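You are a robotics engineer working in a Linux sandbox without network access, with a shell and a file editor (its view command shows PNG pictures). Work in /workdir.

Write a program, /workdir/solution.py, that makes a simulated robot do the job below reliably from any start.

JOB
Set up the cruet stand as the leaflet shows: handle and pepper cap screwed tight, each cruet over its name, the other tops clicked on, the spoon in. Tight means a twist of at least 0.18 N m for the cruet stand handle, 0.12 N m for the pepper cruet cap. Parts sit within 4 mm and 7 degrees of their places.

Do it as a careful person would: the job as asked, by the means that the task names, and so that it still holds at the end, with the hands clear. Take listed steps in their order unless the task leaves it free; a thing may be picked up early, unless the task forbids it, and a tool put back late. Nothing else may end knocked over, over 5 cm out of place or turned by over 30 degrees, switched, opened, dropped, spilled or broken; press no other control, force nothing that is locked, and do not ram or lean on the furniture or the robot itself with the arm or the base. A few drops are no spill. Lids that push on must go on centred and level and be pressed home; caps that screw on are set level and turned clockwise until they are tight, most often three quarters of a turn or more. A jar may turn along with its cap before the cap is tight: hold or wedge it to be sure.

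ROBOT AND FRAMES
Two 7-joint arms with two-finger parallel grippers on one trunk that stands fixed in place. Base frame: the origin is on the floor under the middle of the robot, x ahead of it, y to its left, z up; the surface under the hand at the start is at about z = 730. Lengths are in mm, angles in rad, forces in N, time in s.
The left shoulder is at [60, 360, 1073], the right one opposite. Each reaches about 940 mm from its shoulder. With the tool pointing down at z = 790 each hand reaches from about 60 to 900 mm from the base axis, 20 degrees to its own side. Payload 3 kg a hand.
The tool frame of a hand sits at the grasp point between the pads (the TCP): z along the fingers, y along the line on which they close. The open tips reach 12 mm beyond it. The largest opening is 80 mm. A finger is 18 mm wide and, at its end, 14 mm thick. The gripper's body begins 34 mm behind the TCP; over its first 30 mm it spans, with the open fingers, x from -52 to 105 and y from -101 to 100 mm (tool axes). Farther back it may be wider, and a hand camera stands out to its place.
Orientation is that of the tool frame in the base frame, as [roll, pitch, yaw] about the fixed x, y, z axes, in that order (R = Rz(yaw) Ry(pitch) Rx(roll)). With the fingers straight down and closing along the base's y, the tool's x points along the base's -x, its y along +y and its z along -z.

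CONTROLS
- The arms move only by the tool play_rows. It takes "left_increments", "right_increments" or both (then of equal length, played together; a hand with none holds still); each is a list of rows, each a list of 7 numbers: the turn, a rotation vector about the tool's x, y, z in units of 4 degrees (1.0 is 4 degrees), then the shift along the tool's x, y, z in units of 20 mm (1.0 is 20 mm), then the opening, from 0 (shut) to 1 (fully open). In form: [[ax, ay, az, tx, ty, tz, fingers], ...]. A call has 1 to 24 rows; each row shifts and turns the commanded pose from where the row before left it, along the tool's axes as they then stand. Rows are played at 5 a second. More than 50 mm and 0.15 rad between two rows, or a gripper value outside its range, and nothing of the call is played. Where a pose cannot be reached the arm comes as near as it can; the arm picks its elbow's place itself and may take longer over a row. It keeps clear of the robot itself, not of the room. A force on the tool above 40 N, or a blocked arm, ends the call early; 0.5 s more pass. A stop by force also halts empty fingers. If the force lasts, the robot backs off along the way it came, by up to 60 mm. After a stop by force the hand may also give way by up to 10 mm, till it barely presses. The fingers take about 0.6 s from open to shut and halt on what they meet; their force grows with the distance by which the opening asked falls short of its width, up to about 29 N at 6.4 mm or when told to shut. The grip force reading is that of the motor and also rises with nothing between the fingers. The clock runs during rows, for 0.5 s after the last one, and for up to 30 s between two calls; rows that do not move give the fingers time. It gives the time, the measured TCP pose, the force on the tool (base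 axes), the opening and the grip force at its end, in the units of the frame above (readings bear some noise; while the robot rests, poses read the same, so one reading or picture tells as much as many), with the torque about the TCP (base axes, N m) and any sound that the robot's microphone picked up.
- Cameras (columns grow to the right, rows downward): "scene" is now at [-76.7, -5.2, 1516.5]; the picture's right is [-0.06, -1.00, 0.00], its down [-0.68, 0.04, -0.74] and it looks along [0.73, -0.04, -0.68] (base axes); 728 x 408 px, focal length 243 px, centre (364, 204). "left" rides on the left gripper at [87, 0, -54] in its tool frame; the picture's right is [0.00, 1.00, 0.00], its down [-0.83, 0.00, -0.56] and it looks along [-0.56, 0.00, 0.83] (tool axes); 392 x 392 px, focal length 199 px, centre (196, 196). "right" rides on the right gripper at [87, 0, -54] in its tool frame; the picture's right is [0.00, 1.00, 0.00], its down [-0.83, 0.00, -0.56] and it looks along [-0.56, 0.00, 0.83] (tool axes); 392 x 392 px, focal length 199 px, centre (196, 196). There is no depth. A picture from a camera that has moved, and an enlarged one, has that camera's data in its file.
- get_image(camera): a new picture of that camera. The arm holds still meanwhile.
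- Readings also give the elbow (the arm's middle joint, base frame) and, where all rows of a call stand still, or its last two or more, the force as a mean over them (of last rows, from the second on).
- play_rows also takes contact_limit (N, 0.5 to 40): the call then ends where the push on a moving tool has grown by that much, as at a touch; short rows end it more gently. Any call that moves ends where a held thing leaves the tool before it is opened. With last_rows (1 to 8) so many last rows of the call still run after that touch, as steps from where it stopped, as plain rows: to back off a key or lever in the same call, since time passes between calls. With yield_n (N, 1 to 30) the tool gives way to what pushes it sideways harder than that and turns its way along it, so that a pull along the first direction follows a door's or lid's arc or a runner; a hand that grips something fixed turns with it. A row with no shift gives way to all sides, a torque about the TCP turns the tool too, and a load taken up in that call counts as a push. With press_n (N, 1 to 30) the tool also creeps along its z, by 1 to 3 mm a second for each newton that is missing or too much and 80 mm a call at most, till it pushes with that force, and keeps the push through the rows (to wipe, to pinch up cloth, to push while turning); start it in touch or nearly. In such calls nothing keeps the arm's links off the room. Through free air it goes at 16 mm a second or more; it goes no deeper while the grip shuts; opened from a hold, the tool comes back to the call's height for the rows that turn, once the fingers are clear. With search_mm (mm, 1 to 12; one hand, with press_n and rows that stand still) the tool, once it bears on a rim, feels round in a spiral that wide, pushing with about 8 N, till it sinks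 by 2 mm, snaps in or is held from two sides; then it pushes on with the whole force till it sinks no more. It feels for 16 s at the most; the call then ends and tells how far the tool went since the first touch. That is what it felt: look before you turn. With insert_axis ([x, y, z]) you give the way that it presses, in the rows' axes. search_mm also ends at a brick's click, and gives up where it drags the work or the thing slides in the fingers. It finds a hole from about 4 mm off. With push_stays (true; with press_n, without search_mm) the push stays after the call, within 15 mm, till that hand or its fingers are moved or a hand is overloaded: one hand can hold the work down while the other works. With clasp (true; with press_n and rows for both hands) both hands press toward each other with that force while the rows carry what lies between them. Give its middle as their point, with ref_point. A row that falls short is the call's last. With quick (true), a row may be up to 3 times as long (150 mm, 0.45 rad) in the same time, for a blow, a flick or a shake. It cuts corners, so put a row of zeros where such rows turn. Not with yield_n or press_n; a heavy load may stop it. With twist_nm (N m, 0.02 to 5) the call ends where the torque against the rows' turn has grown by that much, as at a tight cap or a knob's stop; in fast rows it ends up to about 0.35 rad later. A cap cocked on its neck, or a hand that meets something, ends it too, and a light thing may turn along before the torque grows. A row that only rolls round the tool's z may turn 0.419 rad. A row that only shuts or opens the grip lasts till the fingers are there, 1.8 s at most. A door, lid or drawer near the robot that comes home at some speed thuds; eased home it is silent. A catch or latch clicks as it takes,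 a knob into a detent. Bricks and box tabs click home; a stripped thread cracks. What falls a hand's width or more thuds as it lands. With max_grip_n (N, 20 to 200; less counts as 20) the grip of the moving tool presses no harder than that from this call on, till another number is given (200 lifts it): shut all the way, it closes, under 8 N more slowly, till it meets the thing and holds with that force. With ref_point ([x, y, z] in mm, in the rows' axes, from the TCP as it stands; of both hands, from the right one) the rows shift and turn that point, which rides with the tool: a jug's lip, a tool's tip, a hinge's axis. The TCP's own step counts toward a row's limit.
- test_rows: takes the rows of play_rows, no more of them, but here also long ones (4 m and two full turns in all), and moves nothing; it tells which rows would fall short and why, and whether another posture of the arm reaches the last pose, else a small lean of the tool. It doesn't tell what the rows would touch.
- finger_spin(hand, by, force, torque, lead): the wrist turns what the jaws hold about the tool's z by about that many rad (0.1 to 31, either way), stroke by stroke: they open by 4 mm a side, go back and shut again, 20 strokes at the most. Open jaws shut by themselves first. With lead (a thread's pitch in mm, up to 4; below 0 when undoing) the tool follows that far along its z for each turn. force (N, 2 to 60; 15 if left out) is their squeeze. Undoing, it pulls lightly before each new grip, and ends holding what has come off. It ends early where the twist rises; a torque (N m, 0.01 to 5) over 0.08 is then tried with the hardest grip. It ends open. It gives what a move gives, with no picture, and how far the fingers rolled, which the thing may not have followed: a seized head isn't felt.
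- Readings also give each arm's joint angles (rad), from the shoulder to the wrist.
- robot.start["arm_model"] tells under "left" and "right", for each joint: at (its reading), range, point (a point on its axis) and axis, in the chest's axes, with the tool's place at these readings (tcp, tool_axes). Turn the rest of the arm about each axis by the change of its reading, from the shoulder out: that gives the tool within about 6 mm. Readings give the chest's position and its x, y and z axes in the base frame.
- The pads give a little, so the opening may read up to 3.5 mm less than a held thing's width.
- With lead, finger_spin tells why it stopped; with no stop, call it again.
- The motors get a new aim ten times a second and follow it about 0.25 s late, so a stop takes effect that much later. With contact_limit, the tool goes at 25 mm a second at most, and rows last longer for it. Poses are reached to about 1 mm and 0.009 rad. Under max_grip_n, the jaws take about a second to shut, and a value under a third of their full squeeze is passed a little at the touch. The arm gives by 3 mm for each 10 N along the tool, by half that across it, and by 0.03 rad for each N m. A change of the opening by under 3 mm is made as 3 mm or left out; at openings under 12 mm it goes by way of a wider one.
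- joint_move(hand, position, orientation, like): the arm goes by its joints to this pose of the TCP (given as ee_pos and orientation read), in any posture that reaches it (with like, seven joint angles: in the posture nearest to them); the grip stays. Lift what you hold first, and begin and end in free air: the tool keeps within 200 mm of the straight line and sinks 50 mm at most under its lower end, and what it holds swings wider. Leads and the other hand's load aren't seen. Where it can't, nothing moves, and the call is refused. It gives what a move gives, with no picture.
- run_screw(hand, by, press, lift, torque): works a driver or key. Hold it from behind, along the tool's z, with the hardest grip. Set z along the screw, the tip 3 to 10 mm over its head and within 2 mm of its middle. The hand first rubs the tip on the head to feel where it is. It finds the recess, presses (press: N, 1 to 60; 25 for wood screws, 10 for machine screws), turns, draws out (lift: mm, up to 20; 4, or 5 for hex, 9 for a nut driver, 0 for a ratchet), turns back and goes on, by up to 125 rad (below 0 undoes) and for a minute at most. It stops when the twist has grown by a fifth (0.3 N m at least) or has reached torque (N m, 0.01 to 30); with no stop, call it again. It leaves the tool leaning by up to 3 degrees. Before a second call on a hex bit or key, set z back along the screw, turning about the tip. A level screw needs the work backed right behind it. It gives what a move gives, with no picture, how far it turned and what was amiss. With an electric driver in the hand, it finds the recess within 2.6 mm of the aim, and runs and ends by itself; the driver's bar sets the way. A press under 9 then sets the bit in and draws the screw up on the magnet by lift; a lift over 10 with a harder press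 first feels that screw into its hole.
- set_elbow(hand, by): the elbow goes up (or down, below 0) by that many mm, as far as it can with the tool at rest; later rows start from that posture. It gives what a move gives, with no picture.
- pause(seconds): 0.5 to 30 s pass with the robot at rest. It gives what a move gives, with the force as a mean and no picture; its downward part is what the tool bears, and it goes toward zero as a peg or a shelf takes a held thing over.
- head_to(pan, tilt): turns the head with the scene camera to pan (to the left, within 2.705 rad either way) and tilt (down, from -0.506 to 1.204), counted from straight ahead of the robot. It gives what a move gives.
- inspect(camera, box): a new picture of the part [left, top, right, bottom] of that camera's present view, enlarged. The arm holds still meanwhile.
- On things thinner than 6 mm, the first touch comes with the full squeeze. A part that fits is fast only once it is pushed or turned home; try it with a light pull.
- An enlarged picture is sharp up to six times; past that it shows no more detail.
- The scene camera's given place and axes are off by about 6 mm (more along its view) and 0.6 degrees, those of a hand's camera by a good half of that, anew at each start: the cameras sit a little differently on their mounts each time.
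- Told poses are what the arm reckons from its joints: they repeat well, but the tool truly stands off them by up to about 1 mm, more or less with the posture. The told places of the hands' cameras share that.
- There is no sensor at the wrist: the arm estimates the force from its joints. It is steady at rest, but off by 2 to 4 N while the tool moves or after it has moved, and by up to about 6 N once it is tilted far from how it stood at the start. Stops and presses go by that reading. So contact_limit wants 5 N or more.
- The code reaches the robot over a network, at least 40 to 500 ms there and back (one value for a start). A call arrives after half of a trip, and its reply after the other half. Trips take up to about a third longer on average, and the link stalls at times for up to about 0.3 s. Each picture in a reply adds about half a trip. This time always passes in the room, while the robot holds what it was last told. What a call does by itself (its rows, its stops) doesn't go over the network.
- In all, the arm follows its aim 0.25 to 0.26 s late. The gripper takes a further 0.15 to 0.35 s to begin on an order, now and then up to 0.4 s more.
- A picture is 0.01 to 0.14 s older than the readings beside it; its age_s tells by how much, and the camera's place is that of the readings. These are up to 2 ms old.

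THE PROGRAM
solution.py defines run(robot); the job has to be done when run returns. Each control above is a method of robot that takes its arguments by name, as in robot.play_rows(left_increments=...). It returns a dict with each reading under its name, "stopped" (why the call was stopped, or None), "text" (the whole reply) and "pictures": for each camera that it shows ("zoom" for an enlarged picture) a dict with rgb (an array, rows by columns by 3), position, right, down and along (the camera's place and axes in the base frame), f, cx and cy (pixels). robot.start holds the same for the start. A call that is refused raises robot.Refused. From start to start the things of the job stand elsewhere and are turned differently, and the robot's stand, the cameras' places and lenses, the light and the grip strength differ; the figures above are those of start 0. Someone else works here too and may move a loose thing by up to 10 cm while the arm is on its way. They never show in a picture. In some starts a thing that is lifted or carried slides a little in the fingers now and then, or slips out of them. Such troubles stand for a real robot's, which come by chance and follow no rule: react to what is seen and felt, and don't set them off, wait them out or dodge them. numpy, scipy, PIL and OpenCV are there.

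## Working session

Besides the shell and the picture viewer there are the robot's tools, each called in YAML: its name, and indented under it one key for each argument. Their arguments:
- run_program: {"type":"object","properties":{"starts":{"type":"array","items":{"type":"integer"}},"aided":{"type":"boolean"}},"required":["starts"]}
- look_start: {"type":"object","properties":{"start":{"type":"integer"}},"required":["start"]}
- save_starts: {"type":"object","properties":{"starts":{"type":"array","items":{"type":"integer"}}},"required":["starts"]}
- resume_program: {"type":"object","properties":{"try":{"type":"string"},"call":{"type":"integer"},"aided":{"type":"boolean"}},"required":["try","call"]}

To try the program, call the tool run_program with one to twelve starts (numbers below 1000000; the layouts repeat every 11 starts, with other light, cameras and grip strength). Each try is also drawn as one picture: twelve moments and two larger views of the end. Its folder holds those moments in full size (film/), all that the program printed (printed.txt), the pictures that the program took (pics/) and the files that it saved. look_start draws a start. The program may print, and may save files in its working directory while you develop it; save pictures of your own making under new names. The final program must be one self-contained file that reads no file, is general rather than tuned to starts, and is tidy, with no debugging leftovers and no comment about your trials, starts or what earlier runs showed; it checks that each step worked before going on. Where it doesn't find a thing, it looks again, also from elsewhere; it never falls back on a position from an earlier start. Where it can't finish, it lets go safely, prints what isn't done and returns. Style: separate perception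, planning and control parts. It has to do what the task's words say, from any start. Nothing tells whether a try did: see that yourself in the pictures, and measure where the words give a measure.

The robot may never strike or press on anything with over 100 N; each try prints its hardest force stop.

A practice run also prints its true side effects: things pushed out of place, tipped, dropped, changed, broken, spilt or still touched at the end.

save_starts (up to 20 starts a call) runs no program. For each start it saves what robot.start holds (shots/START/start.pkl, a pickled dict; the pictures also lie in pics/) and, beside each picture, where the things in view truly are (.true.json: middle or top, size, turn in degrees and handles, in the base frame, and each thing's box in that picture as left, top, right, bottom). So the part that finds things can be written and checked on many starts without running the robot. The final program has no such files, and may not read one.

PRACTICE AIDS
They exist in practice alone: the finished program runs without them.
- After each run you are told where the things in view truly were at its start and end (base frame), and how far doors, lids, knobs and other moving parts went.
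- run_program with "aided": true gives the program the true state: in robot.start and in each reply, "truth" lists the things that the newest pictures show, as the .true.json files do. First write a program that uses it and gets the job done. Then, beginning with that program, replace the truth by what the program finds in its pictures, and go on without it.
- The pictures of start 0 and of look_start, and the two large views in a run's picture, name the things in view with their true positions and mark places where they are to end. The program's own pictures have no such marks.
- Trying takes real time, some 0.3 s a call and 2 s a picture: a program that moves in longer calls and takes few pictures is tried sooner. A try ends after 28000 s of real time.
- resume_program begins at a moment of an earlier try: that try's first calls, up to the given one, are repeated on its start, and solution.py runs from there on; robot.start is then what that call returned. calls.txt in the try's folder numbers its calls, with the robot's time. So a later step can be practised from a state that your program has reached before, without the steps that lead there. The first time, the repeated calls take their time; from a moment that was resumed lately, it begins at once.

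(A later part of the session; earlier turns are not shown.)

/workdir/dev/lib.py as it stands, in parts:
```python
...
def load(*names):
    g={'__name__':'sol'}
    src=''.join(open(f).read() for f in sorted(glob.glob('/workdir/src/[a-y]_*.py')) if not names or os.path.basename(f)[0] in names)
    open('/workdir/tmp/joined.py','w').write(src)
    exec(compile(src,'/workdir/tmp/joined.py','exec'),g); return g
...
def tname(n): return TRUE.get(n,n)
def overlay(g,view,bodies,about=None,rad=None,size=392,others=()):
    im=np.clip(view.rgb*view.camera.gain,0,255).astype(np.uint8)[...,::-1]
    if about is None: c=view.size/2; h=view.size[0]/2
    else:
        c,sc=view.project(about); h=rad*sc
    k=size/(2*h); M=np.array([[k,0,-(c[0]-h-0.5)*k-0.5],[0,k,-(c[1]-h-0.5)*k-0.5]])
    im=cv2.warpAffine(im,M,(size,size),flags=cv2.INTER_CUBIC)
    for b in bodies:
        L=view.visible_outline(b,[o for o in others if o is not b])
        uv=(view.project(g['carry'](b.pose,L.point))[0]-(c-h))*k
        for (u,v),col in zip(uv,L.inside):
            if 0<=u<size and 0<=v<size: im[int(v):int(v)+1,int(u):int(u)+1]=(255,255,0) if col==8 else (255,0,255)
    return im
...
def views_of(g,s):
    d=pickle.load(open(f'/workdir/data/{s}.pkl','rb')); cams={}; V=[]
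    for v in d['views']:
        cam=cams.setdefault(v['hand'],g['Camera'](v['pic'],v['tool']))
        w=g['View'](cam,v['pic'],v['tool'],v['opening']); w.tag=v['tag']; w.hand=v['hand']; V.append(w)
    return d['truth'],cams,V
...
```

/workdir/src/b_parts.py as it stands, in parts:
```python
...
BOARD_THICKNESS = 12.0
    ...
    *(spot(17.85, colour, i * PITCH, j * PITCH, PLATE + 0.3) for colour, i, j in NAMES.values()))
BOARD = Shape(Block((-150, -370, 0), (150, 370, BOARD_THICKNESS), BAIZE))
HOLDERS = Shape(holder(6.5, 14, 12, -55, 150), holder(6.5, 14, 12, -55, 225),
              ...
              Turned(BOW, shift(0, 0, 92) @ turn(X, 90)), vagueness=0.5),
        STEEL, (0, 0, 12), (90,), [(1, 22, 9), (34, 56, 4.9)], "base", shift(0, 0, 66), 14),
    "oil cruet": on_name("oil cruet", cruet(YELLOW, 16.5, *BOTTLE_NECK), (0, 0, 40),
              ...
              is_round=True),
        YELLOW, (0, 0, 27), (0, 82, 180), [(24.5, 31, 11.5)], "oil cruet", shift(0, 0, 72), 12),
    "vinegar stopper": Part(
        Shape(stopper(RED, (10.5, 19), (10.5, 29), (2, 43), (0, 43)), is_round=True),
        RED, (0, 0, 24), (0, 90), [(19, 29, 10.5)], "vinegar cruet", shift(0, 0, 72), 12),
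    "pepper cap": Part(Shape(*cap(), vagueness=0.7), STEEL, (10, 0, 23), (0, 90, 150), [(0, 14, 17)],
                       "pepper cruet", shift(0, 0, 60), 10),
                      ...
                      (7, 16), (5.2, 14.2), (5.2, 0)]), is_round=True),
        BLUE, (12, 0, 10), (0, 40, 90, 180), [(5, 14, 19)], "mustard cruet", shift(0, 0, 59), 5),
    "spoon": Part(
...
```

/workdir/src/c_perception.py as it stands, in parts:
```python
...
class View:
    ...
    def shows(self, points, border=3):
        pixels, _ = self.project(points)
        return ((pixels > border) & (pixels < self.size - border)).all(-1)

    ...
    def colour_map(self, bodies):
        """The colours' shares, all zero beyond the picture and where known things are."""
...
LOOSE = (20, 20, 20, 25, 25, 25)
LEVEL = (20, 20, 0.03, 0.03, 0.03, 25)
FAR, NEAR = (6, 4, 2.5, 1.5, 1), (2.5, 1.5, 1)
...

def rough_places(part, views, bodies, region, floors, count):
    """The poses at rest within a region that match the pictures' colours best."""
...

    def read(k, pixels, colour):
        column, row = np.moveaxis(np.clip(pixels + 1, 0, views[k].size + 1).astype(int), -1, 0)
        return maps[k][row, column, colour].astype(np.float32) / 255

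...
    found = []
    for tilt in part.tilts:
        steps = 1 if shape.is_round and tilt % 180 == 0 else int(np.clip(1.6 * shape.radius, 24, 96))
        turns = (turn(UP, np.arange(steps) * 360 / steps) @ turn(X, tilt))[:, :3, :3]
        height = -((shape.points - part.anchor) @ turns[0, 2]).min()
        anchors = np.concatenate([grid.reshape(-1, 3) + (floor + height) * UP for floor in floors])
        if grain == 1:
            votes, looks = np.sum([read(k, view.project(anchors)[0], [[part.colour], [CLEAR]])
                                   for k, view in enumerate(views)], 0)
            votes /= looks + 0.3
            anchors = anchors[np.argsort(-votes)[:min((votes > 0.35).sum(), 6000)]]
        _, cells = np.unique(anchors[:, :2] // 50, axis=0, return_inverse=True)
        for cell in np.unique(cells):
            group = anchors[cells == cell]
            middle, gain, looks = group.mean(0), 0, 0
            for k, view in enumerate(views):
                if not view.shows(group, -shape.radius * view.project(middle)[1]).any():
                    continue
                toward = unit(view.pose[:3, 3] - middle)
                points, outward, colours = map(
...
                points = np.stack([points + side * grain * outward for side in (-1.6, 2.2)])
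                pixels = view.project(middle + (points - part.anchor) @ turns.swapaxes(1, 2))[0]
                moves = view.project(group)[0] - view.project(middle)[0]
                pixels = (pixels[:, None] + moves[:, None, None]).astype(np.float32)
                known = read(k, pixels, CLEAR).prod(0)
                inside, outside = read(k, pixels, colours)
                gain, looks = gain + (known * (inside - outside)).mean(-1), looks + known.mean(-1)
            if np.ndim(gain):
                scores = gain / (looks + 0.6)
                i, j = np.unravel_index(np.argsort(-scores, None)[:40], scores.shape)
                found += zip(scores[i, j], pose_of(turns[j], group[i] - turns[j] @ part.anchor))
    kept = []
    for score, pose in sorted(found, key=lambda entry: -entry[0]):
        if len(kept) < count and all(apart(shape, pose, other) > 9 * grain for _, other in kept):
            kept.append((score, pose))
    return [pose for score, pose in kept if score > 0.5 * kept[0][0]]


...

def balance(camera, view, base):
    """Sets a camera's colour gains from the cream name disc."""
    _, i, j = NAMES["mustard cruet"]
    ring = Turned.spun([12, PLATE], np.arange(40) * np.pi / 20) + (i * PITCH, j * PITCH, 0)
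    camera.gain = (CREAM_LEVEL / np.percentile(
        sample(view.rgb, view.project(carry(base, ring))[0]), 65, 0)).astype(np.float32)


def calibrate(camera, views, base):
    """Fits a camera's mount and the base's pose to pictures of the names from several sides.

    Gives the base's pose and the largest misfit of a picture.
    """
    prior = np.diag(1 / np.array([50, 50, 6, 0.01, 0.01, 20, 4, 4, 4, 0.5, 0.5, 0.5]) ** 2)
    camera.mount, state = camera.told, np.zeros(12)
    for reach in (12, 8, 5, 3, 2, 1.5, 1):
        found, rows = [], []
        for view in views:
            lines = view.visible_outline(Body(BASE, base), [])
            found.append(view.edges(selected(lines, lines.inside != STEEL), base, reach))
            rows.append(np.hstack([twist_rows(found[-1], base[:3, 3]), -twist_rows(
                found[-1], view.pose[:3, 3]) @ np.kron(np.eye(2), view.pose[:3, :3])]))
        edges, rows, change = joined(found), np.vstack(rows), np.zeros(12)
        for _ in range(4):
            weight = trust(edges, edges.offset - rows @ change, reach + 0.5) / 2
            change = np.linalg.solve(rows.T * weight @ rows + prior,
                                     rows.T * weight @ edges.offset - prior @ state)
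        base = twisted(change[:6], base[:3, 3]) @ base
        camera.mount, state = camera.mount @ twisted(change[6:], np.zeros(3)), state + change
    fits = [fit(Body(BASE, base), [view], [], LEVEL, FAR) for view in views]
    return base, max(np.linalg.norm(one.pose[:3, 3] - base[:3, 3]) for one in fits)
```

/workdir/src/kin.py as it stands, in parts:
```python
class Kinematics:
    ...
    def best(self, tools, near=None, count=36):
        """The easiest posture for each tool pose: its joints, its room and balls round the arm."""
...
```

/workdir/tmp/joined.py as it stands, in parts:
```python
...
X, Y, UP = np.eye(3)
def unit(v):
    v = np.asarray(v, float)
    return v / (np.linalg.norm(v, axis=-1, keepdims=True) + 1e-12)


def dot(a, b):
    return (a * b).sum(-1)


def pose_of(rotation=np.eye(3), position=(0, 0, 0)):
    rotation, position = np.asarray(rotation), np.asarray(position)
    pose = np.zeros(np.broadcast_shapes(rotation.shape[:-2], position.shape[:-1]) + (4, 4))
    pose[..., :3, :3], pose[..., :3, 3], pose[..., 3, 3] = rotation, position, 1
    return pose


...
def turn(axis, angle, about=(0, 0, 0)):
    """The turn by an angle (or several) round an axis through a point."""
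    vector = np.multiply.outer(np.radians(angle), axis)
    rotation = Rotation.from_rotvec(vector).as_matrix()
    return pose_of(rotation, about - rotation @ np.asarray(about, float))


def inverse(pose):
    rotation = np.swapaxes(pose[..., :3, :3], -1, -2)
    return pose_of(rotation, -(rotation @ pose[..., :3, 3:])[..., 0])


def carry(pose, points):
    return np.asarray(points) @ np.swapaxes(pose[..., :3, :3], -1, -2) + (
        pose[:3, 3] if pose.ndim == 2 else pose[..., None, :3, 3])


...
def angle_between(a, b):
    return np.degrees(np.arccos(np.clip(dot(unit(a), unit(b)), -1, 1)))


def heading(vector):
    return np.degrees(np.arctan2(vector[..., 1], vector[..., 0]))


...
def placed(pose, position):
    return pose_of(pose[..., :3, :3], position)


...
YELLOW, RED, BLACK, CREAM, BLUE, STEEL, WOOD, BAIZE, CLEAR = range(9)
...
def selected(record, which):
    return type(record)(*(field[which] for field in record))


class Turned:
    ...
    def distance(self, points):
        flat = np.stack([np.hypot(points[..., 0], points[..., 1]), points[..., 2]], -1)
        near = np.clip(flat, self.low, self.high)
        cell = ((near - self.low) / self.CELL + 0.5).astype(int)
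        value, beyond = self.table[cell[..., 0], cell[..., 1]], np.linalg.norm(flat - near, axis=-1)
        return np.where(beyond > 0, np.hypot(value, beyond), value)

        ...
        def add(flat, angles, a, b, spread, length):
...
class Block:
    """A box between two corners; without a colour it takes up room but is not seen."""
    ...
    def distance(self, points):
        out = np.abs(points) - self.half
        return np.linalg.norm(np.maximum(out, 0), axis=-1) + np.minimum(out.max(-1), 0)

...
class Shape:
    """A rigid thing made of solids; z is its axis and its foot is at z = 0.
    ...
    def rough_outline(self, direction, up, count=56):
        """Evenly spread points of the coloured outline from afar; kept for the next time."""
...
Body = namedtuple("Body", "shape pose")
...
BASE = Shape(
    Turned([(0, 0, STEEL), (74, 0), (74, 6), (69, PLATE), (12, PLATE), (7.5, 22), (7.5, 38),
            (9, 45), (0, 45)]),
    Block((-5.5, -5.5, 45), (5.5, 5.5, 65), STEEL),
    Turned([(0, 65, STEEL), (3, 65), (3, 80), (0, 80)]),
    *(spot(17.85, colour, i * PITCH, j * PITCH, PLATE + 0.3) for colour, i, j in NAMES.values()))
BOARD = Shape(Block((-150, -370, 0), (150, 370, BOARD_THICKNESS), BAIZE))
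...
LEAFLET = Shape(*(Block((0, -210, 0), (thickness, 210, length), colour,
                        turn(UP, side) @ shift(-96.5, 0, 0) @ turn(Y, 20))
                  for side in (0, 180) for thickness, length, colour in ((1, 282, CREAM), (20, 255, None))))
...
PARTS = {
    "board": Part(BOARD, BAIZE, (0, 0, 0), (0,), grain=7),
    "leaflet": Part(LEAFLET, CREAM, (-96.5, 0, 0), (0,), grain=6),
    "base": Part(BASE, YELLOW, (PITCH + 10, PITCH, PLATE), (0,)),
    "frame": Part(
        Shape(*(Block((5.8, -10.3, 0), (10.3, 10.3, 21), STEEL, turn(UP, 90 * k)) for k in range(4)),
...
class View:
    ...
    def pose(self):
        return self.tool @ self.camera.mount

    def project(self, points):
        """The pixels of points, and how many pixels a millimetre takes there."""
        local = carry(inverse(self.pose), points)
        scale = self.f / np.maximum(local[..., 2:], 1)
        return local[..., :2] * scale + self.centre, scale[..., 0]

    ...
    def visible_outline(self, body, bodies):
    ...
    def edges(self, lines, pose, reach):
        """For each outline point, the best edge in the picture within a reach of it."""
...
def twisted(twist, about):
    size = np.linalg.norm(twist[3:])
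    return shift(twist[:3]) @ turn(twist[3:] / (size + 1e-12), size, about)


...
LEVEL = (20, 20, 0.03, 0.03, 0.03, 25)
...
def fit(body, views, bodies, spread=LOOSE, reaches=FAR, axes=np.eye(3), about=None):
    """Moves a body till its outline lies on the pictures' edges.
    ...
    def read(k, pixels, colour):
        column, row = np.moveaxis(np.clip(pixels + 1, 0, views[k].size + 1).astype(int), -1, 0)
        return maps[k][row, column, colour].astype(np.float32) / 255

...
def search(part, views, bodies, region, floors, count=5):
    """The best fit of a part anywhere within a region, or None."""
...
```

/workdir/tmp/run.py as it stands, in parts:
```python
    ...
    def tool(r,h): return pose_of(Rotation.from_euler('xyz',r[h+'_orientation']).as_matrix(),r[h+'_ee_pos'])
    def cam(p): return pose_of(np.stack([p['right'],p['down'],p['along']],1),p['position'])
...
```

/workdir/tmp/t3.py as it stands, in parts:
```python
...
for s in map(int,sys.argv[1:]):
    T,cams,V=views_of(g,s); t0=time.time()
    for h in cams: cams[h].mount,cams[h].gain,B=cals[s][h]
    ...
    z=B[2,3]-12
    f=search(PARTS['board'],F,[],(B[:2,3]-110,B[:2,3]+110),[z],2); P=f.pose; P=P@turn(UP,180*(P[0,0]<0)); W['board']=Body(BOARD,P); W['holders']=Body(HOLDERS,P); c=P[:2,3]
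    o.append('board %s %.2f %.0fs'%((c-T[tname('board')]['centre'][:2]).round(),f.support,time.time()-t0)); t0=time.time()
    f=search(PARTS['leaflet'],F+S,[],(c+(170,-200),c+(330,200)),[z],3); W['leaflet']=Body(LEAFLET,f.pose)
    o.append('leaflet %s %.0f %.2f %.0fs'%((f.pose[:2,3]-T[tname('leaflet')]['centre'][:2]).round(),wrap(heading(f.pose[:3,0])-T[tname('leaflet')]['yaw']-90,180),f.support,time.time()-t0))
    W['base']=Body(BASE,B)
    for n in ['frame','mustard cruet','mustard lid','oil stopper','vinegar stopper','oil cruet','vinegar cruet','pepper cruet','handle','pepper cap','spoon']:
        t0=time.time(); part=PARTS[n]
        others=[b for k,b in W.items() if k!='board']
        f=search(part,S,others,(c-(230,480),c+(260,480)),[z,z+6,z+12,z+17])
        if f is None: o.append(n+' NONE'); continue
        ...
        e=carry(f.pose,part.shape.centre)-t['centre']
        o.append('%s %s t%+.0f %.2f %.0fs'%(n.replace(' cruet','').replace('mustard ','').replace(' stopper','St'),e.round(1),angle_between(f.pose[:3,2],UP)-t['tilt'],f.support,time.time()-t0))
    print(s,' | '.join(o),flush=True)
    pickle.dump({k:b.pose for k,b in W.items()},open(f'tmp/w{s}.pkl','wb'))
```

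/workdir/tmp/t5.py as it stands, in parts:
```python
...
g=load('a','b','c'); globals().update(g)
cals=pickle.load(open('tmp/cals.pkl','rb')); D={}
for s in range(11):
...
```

View /workdir/tmp/a.png

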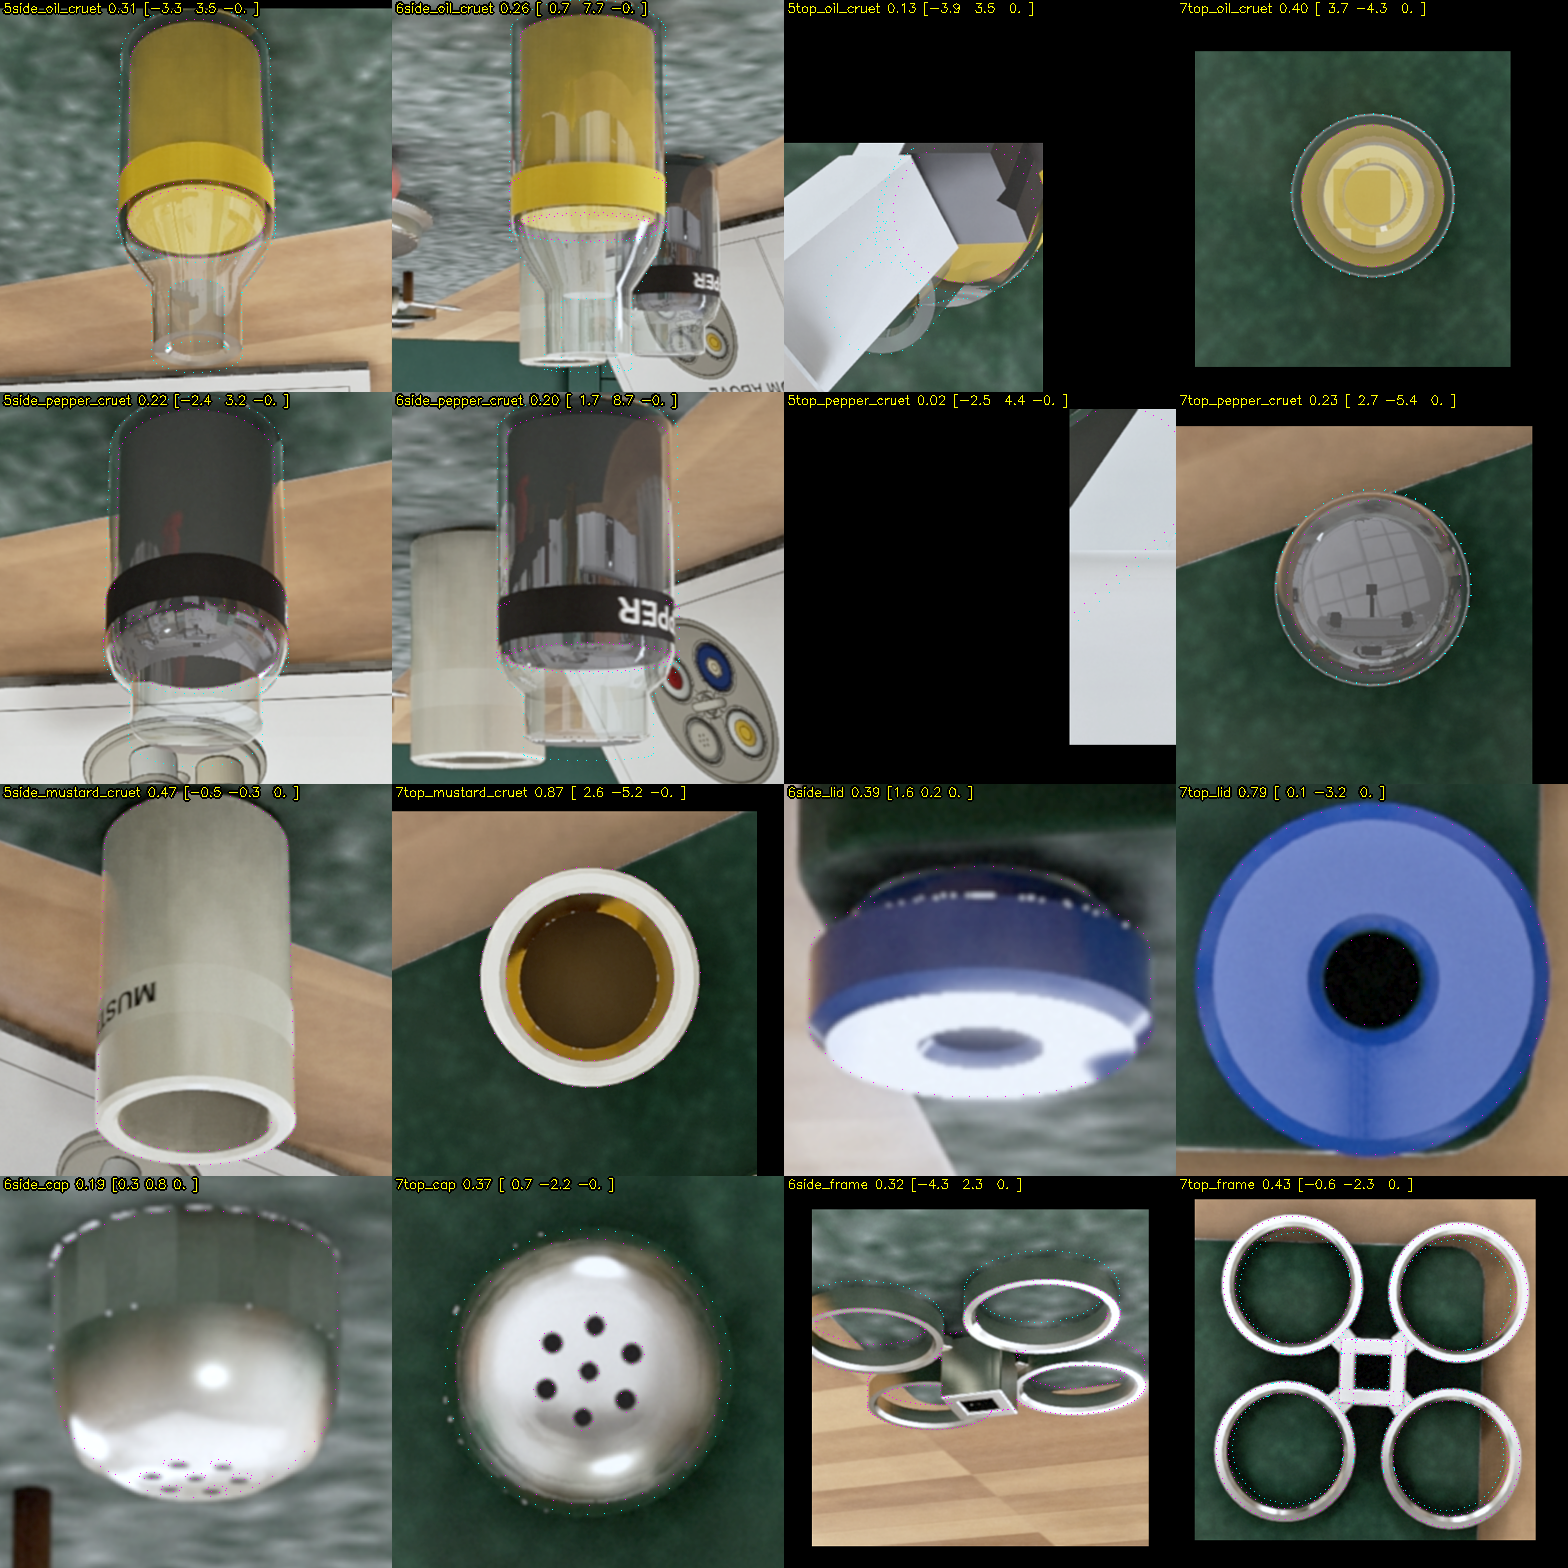

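```bash
cd /workdir; python3 - <<'E'
p='tmp/t3.py'; s=open(p).read()
i=s.index("    f=search(PARTS['leaflet']"); j=s.index("    W['base']")
s=s[:i]+"    t=T[tname('leaflet')]; W['leaflet']=Body(LEAFLET,placed(turn(UP,t['yaw']+90),[*t['centre'][:2],z]))\n"+s[j:]
s=s.replace("['frame','mustard cruet','mustard lid','oil stopper','vinegar stopper','oil cruet','vinegar cruet','pepper cruet','handle','pepper cap','spoon']","['frame','mustard lid','oil stopper','vinegar stopper','oil cruet','vinegar cruet','handle','spoon','mustard cruet','pepper cap','pepper cruet']")
s=s.replace("""o.append('%s %s t%+.0f %.2f %.0fs'%(n.replace(' cruet','').replace('mustard ','').replace(' stopper','St'),e.round(1),angle_between(f.pose[:3,2],UP)-t['tilt'],f.support,time.time()-t0))""",
"""dt=angle_between(f.pose[:3,2],UP)-t['tilt']; o.append('%s %.2f'%(n.replace(' cruet','').replace('mustard ','').replace(' stopper','St'),f.support)+(' %s t%+.0f'%(e.round(),dt) if np.linalg.norm(e)>2.5 or abs(dt)>6 else ''))""")
s=s.replace("    print(s,' | '.join(o),flush=True)","    print(s,' | '.join(o[1:]),round(time.time()-t00),flush=True)").replace("T,cams,V=views_of(g,s); t0=time.time()","T,cams,V=views_of(g,s); t00=t0=time.time()")
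open(p,'w').write(s)
p='dev/lib.py'; s=open(p).read()
s=s.replace("im[int(v):int(v)+1,int(u):int(u)+1]","im[max(int(v-.5),0):int(v+1.5),max(int(u-.5),0):int(u+1.5)]")
open(p,'w').write(s)
E
export OMP_NUM_THREADS=1 OPENBLAS_NUM_THREADS=1; (python3 -m cProfile -o tmp/prof tmp/t3.py 0 2 4 > tmp/o1 2>&1 & python3 tmp/t3.py 1 3 6 > tmp/o2 2>&1; wait); cat tmp/o1 tmp/o2; python3 -c "
import pstats; pstats.Stats('tmp/prof').sort_stats('cumtime').print_stats(22)" | tail -26 | cut -c1-130
```

```text
0 frame 0.46 [-2.  2.  1.] t+0 | lid 0.69 [-1.  1.  3.] t+5 | oilSt 0.52 | vinegarSt 0.66 | oil 0.31 | vinegar 0.23 | handle 0.42 [-1.  1.  3.] t+1 | spoon 0.55 | mustard 0.68 | pepper cap 0.39 | pepper 0.19 118
2 frame 0.50 | lid 0.57 [-0.  0. -1.] t+6 | oilSt 0.50 | vinegarSt 0.83 | oil 0.31 | vinegar 0.25 | handle 0.41 | spoon 0.55 | mustard 0.43 [5. 0. 1.] t+25 | pepper cap 0.30 [-1. -1.  1.] t+7 | pepper 0.18 117
4 frame 0.40 [ 1. -1. -5.] t+0 | lid 0.32 [-0. -0. -1.] t+19 | oilSt 0.57 | vinegarSt 0.81 | oil 0.26 | vinegar 0.26 | handle 0.41 | spoon 0.57 | mustard 0.84 | pepper cap 0.34 [-1.  2.  1.] t+88 | pepper 0.19 [  1. -15.  -2.] t+2 122
1 frame 0.50 | lid 0.46 [-0. -0.  5.] t+168 | oilSt 0.46 [2. 0. 5.] t+12 | vinegarSt 0.69 [1. 1. 4.] t-0 | oil 0.26 [1. 1. 3.] t+0 | vinegar 0.25 [1. 1. 3.] t+0 | handle 0.45 | spoon 0.56 | mustard 0.74 [1. 0. 3.] t+0 | pepper cap 0.32 | pepper 0.16 127
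3 frame 0.49 | lid 0.54 [ 1. -0.  5.] t+177 | oilSt 0.42 | vinegarSt 0.65 [1. 3. 6.] t-3 | oil 0.30 [1. 2. 5.] t+1 | vinegar 0.24 [2. 1. 7.] t+0 | handle 0.41 | spoon 0.56 | mustard 0.72 [1. 1. 6.] t+1 | pepper cap 0.33 | pepper 0.17 [2. 2. 5.] t+6 120
6 frame 0.44 [ 1. -1. -6.] t+0 | lid 0.30 [-1. -0.  0.] t+16 | oilSt 0.49 | vinegarSt 0.68 | oil 0.33 | vinegar 0.25 | handle 0.41 | spoon 0.41 | mustard 0.73 | pepper cap 0.33 | pepper 0.13 [ -1. -16.  20.] t+8 113

   ncalls  tottime  percall  cumtime  percall filename:lineno(function)
    379/1    0.004    0.000  357.859  357.859 {built-in method builtins.exec}
        1    0.005    0.005  357.859  357.859 tmp/t3.py:1(<module>)
       36    0.030    0.001  356.895    9.914 /workdir/tmp/joined.py:687(search)
       36   50.970    1.416  315.762    8.771 /workdir/tmp/joined.py:633(rough_places)
    27416   81.846    0.003  191.613    0.007 /workdir/tmp/joined.py:637(read)
   433805    0.256    0.000   83.330    0.000 {method 'clip' of 'numpy.ndarray' objects}
      144    0.345    0.002   40.483    0.281 /workdir/tmp/joined.py:598(fit)
   493897   33.860    0.000   33.860    0.000 {method 'astype' of 'numpy.ndarray' objects}
    55826    5.528    0.000   32.079    0.001 /workdir/tmp/joined.py:267(blocks)
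     4056    0.301    0.000   31.050    0.008 /workdir/tmp/joined.py:539(visible_outline)
   551019    1.287    0.000   29.508    0.000 /workdir/tmp/joined.py:662(<genexpr>)
   537863    8.423    0.000   28.221    0.000 /workdir/tmp/joined.py:308(rough_outline)
     4861    0.892    0.000   26.794    0.006 /workdir/tmp/joined.py:283(outline)
   178923    0.801    0.000   25.626    0.000 /workdir/tmp/joined.py:262(distance)
   174412   13.635    0.000   24.412    0.000 /workdir/tmp/joined.py:509(project)
   402379    8.222    0.000   17.294    0.000 /workdir/tmp/joined.py:155(distance)
  1119915   14.347    0.000   14.347    0.000 {method 'reduce' of 'numpy.ufunc' objects}
   695594   10.504    0.000   11.761    0.000 /workdir/tmp/joined.py:54(carry)
   539082    6.144    0.000   11.021    0.000 /workdir/tmp/joined.py:42(turn)
```

```bash
cd /workdir; cat > tmp/t7.py <<'E'
import sys; sys.path.insert(0,'dev'); from lib import *
g=load('a','b','c'); globals().update(g)
from scipy.optimize import least_squares
cals=pickle.load(open('tmp/cals.pkl','rb'))
for s in (0,2,3,4,5,6,7,8,9,10):
  T,cams,V=views_of(g,s)
  for h in cams:
    cams[h].mount,cams[h].gain,B=cals[s][h]; cam=cams[h]
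    t=T[tname('board')]; Bd=placed(turn(UP,heading(B[:3,0])),[*B[:2,3],B[2,3]-12])
    Bd=fit(Body(BOARD,Bd),[v for v in V if v.hand==h and v.tag!='cal'],[],LEVEL).pose
    obs=[]
    for v in V:
        if v.hand!=h: continue
        for k,(sh,P) in enumerate(((BASE,B),(BOARD,Bd))):
            if k and v.tag=='cal': continue
            L=v.visible_outline(Body(sh,P),[]); L=selected(L,L.inside<CREAM if k==0 else L.point[:,2]>6)
            if len(L.point)<5: continue
            e=v.edges(L,P,5); m=e.weight>0.4
            if m.sum()<5: continue
            uv=(v.project(e.point+e.offset[:,None]*e.normal)[0]-v.centre)/v.f; n=unit(v.project(e.point+e.normal)[0]-v.project(e.point)[0])
            obs.append((v,k,L.point[m],uv[m],n[m]))
    def res(x,mode):
        M=cam.mount@twisted(x[:6],np.zeros(3)); Ps=[twisted(np.array([*x[6:9],0,0,x[9]]),B[:3,3])@B,twisted(np.array([x[10],x[11],x[8],0,0,x[12]]),Bd[:3,3])@Bd]; r=[]
        for v,k,p,uv,n in obs:
            c=carry(inverse(v.tool@M)@Ps[k],p); u=c[:,:2]/c[:,2:]; u=u*(1+x[13]*mode[0]+x[14]*mode[1]*dot(u,u)[:,None])
            r.append(dot(u-uv,n)*c[:,2])
        return np.concatenate(r+[x[13:]*1e-3])
    o=[]
    for mode in ((0,0),(1,0),(0,1),(1,1)):
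        r=least_squares(res,np.zeros(15),args=(mode,),loss='cauchy',f_scale=0.5,x_scale=[1]*13+[.01,.01])
        o.append('%.2f z%.1f f%.4f k%.4f'%(np.mean(np.minimum(abs(r.fun),2)),B[2,3]+r.x[8]-741.7,r.x[13],r.x[14]))
    print(s,h[0],' | '.join(o))
E
export OMP_NUM_THREADS=1 OPENBLAS_NUM_THREADS=1; python3 tmp/t7.py
```

```text
0 l 0.34 z0.2 f0.0000 k0.0000 | 0.33 z0.2 f-0.0046 k0.0000 | 0.32 z0.2 f0.0000 k-0.0042 | 0.32 z0.2 f0.0015 k-0.0046
0 r 0.38 z1.0 f0.0000 k0.0000 | 0.36 z1.1 f-0.0124 k0.0000 | 0.36 z1.1 f0.0000 k-0.0046 | 0.35 z1.2 f-0.0093 k-0.0028
2 l 0.33 z-0.1 f0.0000 k0.0000 | 0.33 z-0.1 f-0.0007 k0.0000 | 0.33 z-0.1 f0.0000 k-0.0011 | 0.33 z-0.1 f0.0005 k-0.0013
2 r 0.35 z0.4 f0.0000 k0.0000 | 0.35 z0.4 f0.0039 k0.0000 | 0.35 z0.4 f0.0000 k-0.0001 | 0.35 z0.4 f0.0048 k-0.0010
3 l 0.57 z1.0 f0.0000 k0.0000 | 0.57 z1.0 f0.0016 k0.0000 | 0.57 z1.0 f0.0000 k0.0009 | 0.57 z1.0 f0.0001 k0.0008
3 r 0.35 z-0.1 f0.0000 k0.0000 | 0.34 z-0.0 f-0.0049 k0.0000 | 0.33 z0.0 f-0.0000 k-0.0045 | 0.33 z-0.0 f0.0010 k-0.0048
4 l 0.35 z1.5 f0.0000 k0.0000 | 0.33 z1.5 f-0.0120 k0.0000 | 0.33 z1.5 f0.0000 k-0.0044 | 0.32 z1.6 f-0.0082 k-0.0032
4 r 0.42 z0.7 f0.0000 k0.0000 | 0.40 z0.8 f-0.0139 k0.0000 | 0.38 z0.8 f0.0000 k-0.0067 | 0.37 z0.9 f-0.0069 k-0.0052
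5 l 0.38 z1.3 f0.0000 k0.0000 | 0.38 z1.3 f0.0012 k0.0000 | 0.38 z1.3 f0.0000 k-0.0003 | 0.38 z1.3 f0.0045 k-0.0023
5 r 0.39 z0.2 f0.0000 k0.0000 | 0.38 z0.2 f-0.0091 k0.0000 | 0.38 z0.3 f0.0000 k-0.0029 | 0.38 z0.3 f-0.0075 k-0.0018
6 l 0.28 z0.3 f0.0000 k0.0000 | 0.28 z0.3 f0.0007 k0.0000 | 0.27 z0.3 f0.0000 k-0.0014 | 0.27 z0.3 f0.0021 k-0.0019
6 r 0.34 z-0.1 f0.0000 k0.0000 | 0.31 z-0.0 f-0.0109 k0.0000 | 0.30 z-0.0 f-0.0000 k-0.0053 | 0.29 z0.0 f-0.0061 k-0.0039
7 l 0.26 z0.1 f0.0000 k0.0000 | 0.26 z0.1 f0.0007 k0.0000 | 0.26 z0.1 f-0.0000 k-0.0008 | 0.26 z0.1 f0.0016 k-0.0010
7 r 0.28 z-0.3 f0.0000 k0.0000 | 0.28 z-0.3 f0.0013 k0.0000 | 0.28 z-0.2 f0.0000 k-0.0018 | 0.28 z-0.2 f0.0035 k-0.0023
8 l 0.33 z0.2 f0.0000 k0.0000 | 0.29 z0.3 f-0.0139 k0.0000 | 0.28 z0.3 f0.0000 k-0.0067 | 0.28 z0.3 f-0.0080 k-0.0045
8 r 0.35 z1.1 f0.0000 k0.0000 | 0.34 z1.2 f-0.0168 k0.0000 | 0.34 z1.1 f0.0000 k-0.0050 | 0.33 z1.2 f-0.0118 k-0.0029
9 l 0.39 z0.9 f0.0000 k0.0000 | 0.39 z1.0 f-0.0021 k0.0000 | 0.39 z0.9 f0.0000 k0.0000 | 0.39 z1.0 f-0.0015 k-0.0005
9 r 0.24 z1.1 f0.0000 k0.0000 | 0.23 z1.1 f-0.0031 k0.0000 | 0.23 z1.2 f0.0000 k-0.0031 | 0.23 z1.2 f0.0004 k-0.0032
10 l 0.30 z0.3 f0.0000 k0.0000 | 0.30 z0.3 f0.0003 k0.0000 | 0.29 z0.3 f0.0000 k-0.0014 | 0.29 z0.3 f0.0008 k-0.0017
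10 r 0.63 z-0.7 f0.0000 k0.0000 | 0.57 z-0.6 f-0.0421 k0.0000 | 0.59 z-0.7 f0.0000 k-0.0077 | 0.58 z-0.6 f-0.0191 k-0.0043
```

```bash
cd /workdir; python3 - <<'E'
p='src/c_perception.py'; s=open(p).read()
i=s.index('def rough_places'); j=s.index('def balance')
s=s[:i]+'''def rough_places(part, views, bodies, region, floors, count):
    """The poses at rest within a region that match the pictures' colours best."""
    shape, grain, maps = part.shape, part.grain, [view.colour_map(bodies) for view in views]

    def read(k, pixels, moves, colour):
        """The shares of a colour and whether they are known, for each move of the pixels."""
        column, row = (np.clip(np.add.outer(*(np.clip(v[..., i], -9e3, 9e3).astype(np.int16)
                                              for v in (moves + 1, pixels + 0.5))),
                               0, maps[k].shape[1 - i] - 1) for i in (0, 1))
        index = (row.astype(np.int32) * maps[k].shape[1] + column) * (CLEAR + 1)
        return maps[k].take(index + np.int32(colour)), maps[k].take(index + CLEAR) > 0

    def scores(group, turns):
        middle, gain, looks = group.mean(0), 0, np.zeros((len(group), len(turns)))
        for k, view in enumerate(views):
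            if view.shows(middle, -shape.radius * view.project(middle)[1]):
                toward = unit(view.pose[:3, 3] - middle)
                points, outward, colours = map(
                    np.array, zip(*(shape.rough_outline(toward @ r, r[2]) for r in turns)))
                (inside, known_in), (outside, known_out) = (read(k, view.project(
                    middle + (points + side * grain * outward - part.anchor) @ turns.swapaxes(1, 2)
                )[0], view.project(group)[0] - view.project(middle)[0], colours)
                    for side in (-1.6, 2.2))
                known = known_in & known_out
                gain += (known * (inside.astype(np.int16) - outside)).mean(-1) / 255
                looks += known.mean(-1)
        return gain / (looks + 0.5)

    grid = np.stack(np.meshgrid(*(np.arange(a, b, 2.0 * grain) for a, b in zip(*region)), [0]), -1)
    found = []
    for tilt in part.tilts:
        steps = 1 if shape.is_round and tilt % 180 == 0 else int(np.clip(1.6 * shape.radius, 24, 96))
        turns = (turn(UP, np.arange(steps) * 360 / steps) @ turn(X, tilt))[:, :3, :3]
        height = -((shape.points - part.anchor) @ turns[0, 2]).min()
        anchors = np.concatenate([grid.reshape(-1, 3) + (floor + height) * UP for floor in floors])
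        if grain == 1:
            votes, looks = np.sum([read(k, np.zeros(2), view.project(anchors)[0], part.colour)
                                   for k, view in enumerate(views)], 0)
            votes = votes / 255 / (looks + 0.3)
            anchors = anchors[np.argsort(-votes)[:min((votes > 0.35).sum(), 8000)]]
        cells = anchors[:, :2] // (40 * np.sqrt(grain)) @ (1, 1000)
        for cell in np.unique(cells):
            group = anchors[cells == cell]
            table = scores(group, turns)
            i, j = np.unravel_index(np.argsort(-table, None)[:40], table.shape)
            found += zip(table[i, j], pose_of(turns[j], group[i] - turns[j] @ part.anchor))
    kept = []
    for score, pose in sorted(found, key=lambda entry: -entry[0]):
        if len(kept) == count or score < max([0.02] + [0.5 * best for best, _ in kept]):
            break
        if all(apart(shape, pose, other) > 10 * grain for _, other in kept):
            kept.append((score, pose))
    return [pose for _, pose in kept]


def apart(shape, a, b):
    """How far the ends of a shape's axis lie from each other in two poses."""
    ends = [(0, 0, 0), 2 * shape.centre * UP]
    return np.linalg.norm(carry(a, ends) - carry(b, ends), axis=1).max()


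def gap(body, bodies):
    """The least distance from a body to the others; below zero where it reaches into them."""
    points = carry(body.pose, body.shape.points)
    return min((shape.distance(carry(inverse(pose), points)).min() for shape, pose in bodies),
               default=np.inf)


def fit_resting(part, pose, views, bodies, ground, reaches=FAR):
    """Fits a part as it usually rests on the ground, or freely if that explains clearly more."""
    shape = part.shape
    free = fit(Body(shape, pose), views, bodies, LOOSE, reaches)
    fits = [free._replace(support=free.support * 0.85 - 0.01 * abs(
        gap(Body(shape, free.pose), bodies + ground)))]
    for start in (free.pose, pose):
        axis, centre = start[:3, 2], carry(start, shape.centre)
        tilt = min(part.tilts, key=lambda usual: abs(usual - angle_between(axis, UP)))
        level = turn(UP, heading(np.cross(UP, axis) if tilt % 180 else start[:3, 0])) @ turn(X, tilt)
        level = placed(level, centre - carry(level, shape.centre))
        level[2, 3] += floor_under(centre, ground) - carry(level, shape.points)[:, 2].min()
        rest = fit(Body(shape, level), views, bodies, LEVEL, reaches[1:])
        if gap(Body(shape, rest.pose), bodies + ground) > -2:
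            fits.append(rest)
            if rest.support > fits[0].support:
                break
    return max(fits, key=merit)


def floor_under(point, ground):
    """The height of the ground's top at a point."""
    probe = np.array([*point[:2], max(pose[2, 3] for _, pose in ground) + 3 * BOARD_THICKNESS])
    tops = [carry(pose, shape.points)[:, 2].max() for shape, pose in ground]
    return max(top for top, (shape, pose) in zip(tops, ground)
               if shape.distance(carry(inverse(pose), probe)) < probe[2] - top + 0.01)


def merit(found):
    return found.support * found.seen / (found.seen + 60)


'''+s[j:]
open(p,'w').write(s)
p='src/b_parts.py'; s=open(p).read()
s=s.replace("(0, 0, 12), (90,)","(0, 0, 12), (92,)").replace("(0, 0, 24), (0, 90)","(0, 0, 24), (0, 91)").replace("(0, 40, 90, 180)","(0, 90, 180)").replace("(0, 90, 150)","(0, 90)").replace("(0, 82, 180)","(0, 82)")
s=s.replace("BOARD = Shape(","TABLE = Shape(Block((-600, -900, -40), (600, 900, 0)))\nBOARD = Shape(")
open(p,'w').write(s)
p='tmp/t3.py'; s=open(p).read()
s=s.replace("    f=search(PARTS['board'],F,[],(B[:2,3]-110,B[:2,3]+110),[z],2);","    f=fit(Body(BOARD,rough_places(PARTS['board'],F,[],(B[:2,3]-110,B[:2,3]+110),[z],1)[0]),F,[],LEVEL,(20,10)+FAR);")
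s=s.replace("        f=search(part,S,others,(c-(230,480),c+(260,480)),[z,z+6,z+12,z+17])","        f=max((fit_resting(part,p,S,others,[W['board'],Body(TABLE,W['board'].pose)]) for p in rough_places(part,S,others,(c-(230,480),c+(260,480)),[z,z+6,z+12,z+17],5)),key=merit,default=None)")
open(p,'w').write(s)
E
export OMP_NUM_THREADS=1 OPENBLAS_NUM_THREADS=1; (python3 tmp/t3.py 0 2 4 8 9 > tmp/o1 2>&1 & python3 tmp/t3.py 3 6 5 7 10 > tmp/o2 2>&1; wait); cat tmp/o1 tmp/o2
```

```text
Traceback (most recent call last):
  File "/workdir/tmp/t3.py", line 17, in <module>
    f=max((fit_resting(part,p,S,others,[W['board'],Body(TABLE,W['board'].pose)]) for p in rough_places(part,S,others,(c-(230,480),c+(260,480)),[z,z+6,z+12,z+17],5)),key=merit,default=None)
  File "/workdir/tmp/t3.py", line 17, in <genexpr>
    f=max((fit_resting(part,p,S,others,[W['board'],Body(TABLE,W['board'].pose)]) for p in rough_places(part,S,others,(c-(230,480),c+(260,480)),[z,z+6,z+12,z+17],5)),key=merit,default=None)
           ~~~~~~~~~~~^^^^^^^^^^^^^^^^^^^^^^^^^^^^^^^^^^^^^^^^^^^^^^^^^^^^^^^^^^
  File "/workdir/tmp/joined.py", line 713, in fit_resting
    level[2, 3] += floor_under(centre, ground) - carry(level, shape.points)[:, 2].min()
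                   ~~~~~~~~~~~^^^^^^^^^^^^^^^^
  File "/workdir/tmp/joined.py", line 726, in floor_under
    return max(top for top, (shape, pose) in zip(tops, ground)
ValueError: max() iterable argument is empty
Traceback (most recent call last):
  File "/workdir/tmp/t3.py", line 17, in <module>
    f=max((fit_resting(part,p,S,others,[W['board'],Body(TABLE,W['board'].pose)]) for p in rough_places(part,S,others,(c-(230,480),c+(260,480)),[z,z+6,z+12,z+17],5)),key=merit,default=None)
  File "/workdir/tmp/t3.py", line 17, in <genexpr>
    f=max((fit_resting(part,p,S,others,[W['board'],Body(TABLE,W['board'].pose)]) for p in rough_places(part,S,others,(c-(230,480),c+(260,480)),[z,z+6,z+12,z+17],5)),key=merit,default=None)
           ~~~~~~~~~~~^^^^^^^^^^^^^^^^^^^^^^^^^^^^^^^^^^^^^^^^^^^^^^^^^^^^^^^^^^
  File "/workdir/tmp/joined.py", line 713, in fit_resting
    level[2, 3] += floor_under(centre, ground) - carry(level, shape.points)[:, 2].min()
                   ~~~~~~~~~~~^^^^^^^^^^^^^^^^
  File "/workdir/tmp/joined.py", line 726, in floor_under
    return max(top for top, (shape, pose) in zip(tops, ground)
ValueError: max() iterable argument is empty
```

```bash
cd /workdir; python3 - <<'E'
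p='src/c_perception.py'; s=open(p).read()
i=s.index('def floor_under'); j=s.index('def merit')
s=s[:i]+'''def floor_under(point, board, margin=0):
    """The height of the board's or the table's top at a point."""
    on_board = (np.abs(carry(inverse(board), point)[:2]) < BOARD.solids[0].half[:2] - margin).all()
    return board[2, 3] + BOARD_THICKNESS * on_board


'''+s[j:]
s=s.replace("views, bodies, ground, reaches=FAR)","views, bodies, board, reaches=FAR)").replace("    shape = part.shape\n    free","    shape, ground = part.shape, [Body(BOARD, board), Body(TABLE, board)]\n    free").replace("floor_under(centre, ground)","floor_under(centre, board)")
s=s.replace("LEVEL = (20, 20, 0.03, 0.03, 0.03, 25)","LEVEL = (20, 20, 1e-3, 1e-4, 1e-4, 25)").replace("[50, 50, 6, 0.01, 0.01, 20,","[50, 50, 6, 1e-4, 1e-4, 20,")
open(p,'w').write(s)
E
sed -i "s/\[W\['board'\],Body(TABLE,W\['board'\].pose)\]/W['board'].pose/" tmp/t3.py
export OMP_NUM_THREADS=1 OPENBLAS_NUM_THREADS=1; (python3 tmp/t3.py 0 2 4 8 9 > tmp/o1 2>&1 & python3 tmp/t3.py 3 6 5 7 10 > tmp/o2 2>&1; wait); cat tmp/o1 tmp/o2
```

```text
0 frame 0.46 [-2.  1.  1.] t+0 | lid 0.60 | oilSt 0.50 | vinegarSt 0.65 | oil 0.30 | vinegar 0.23 | handle 0.42 | spoon 0.53 | mustard 0.67 | pepper cap 0.40 | pepper 0.18 52
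2 frame 0.50 | lid 0.42 [-1.  0. -0.] t+7 | oilSt 0.46 | vinegarSt 0.81 | oil 0.31 | vinegar 0.25 | handle 0.40 | spoon 0.54 | mustard 0.33 [5. 0. 1.] t+25 | pepper cap 0.29 | pepper 0.18 50
4 frame 0.42 | lid 0.26 | oilSt 0.54 | vinegarSt 0.82 | oil 0.20 | vinegar 0.25 | handle 0.36 | spoon 0.55 | mustard 0.83 | pepper cap 0.25 [ 0. -2.  5.] t+90 | pepper 0.17 [  0. -16.   1.] t+0 53
8 frame 0.48 | lid 0.28 | oilSt 0.64 | vinegarSt 0.63 | oil 0.28 | vinegar 0.24 [-0.  0.  3.] t-2 | handle 0.43 | spoon 0.54 | mustard 0.64 | pepper cap 0.28 | pepper 0.17 42
9 frame 0.48 | lid 0.38 [0. 0. 1.] t+7 | oilSt 0.51 | vinegarSt 0.73 | oil 0.30 | vinegar 0.24 | handle 0.43 | spoon 0.56 | mustard 0.63 | pepper cap 0.38 | pepper 0.17 46
3 frame 0.49 | lid 0.44 | oilSt 0.41 | vinegarSt 0.58 | oil 0.26 | vinegar 0.19 | handle 0.34 | spoon 0.55 | mustard 0.59 | pepper cap 0.32 | pepper 0.14 [ 2.  3. -0.] t+0 60
6 frame 0.41 | lid 0.27 | oilSt 0.51 | vinegarSt 0.68 | oil 0.33 | vinegar 0.25 | handle 0.39 | spoon 0.33 | mustard 0.72 | pepper cap 0.31 | pepper 0.14 51
5 frame 0.49 | lid 0.31 | oilSt 0.37 | vinegarSt 0.61 | oil 0.31 | vinegar 0.20 | handle 0.44 | spoon 0.43 [2. 0. 2.] t-1 | mustard 0.75 | pepper cap 0.38 | pepper 0.16 48
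7 frame 0.47 | lid 0.47 | oilSt 0.78 | vinegarSt 0.74 | oil 0.30 | vinegar 0.26 | handle 0.40 | spoon 0.56 | mustard 0.68 | pepper cap 0.29 | pepper 0.16 49
10 frame 0.36 [ 5.  2. -0.] t+0 | lid 0.53 [3. 5. 4.] t+56 | oilSt 0.49 | vinegarSt 0.76 | oil 0.27 | vinegar 0.23 | handle 0.39 [ 3.  4. -0.] t+0 | spoon 0.43 [ 5. -0. -1.] t-0 | mustard 0.76 | pepper cap 0.26 [ 3. -0. -1.] t+0 | pepper 0.12 [ 1.  4. -1.] t+0 44
```

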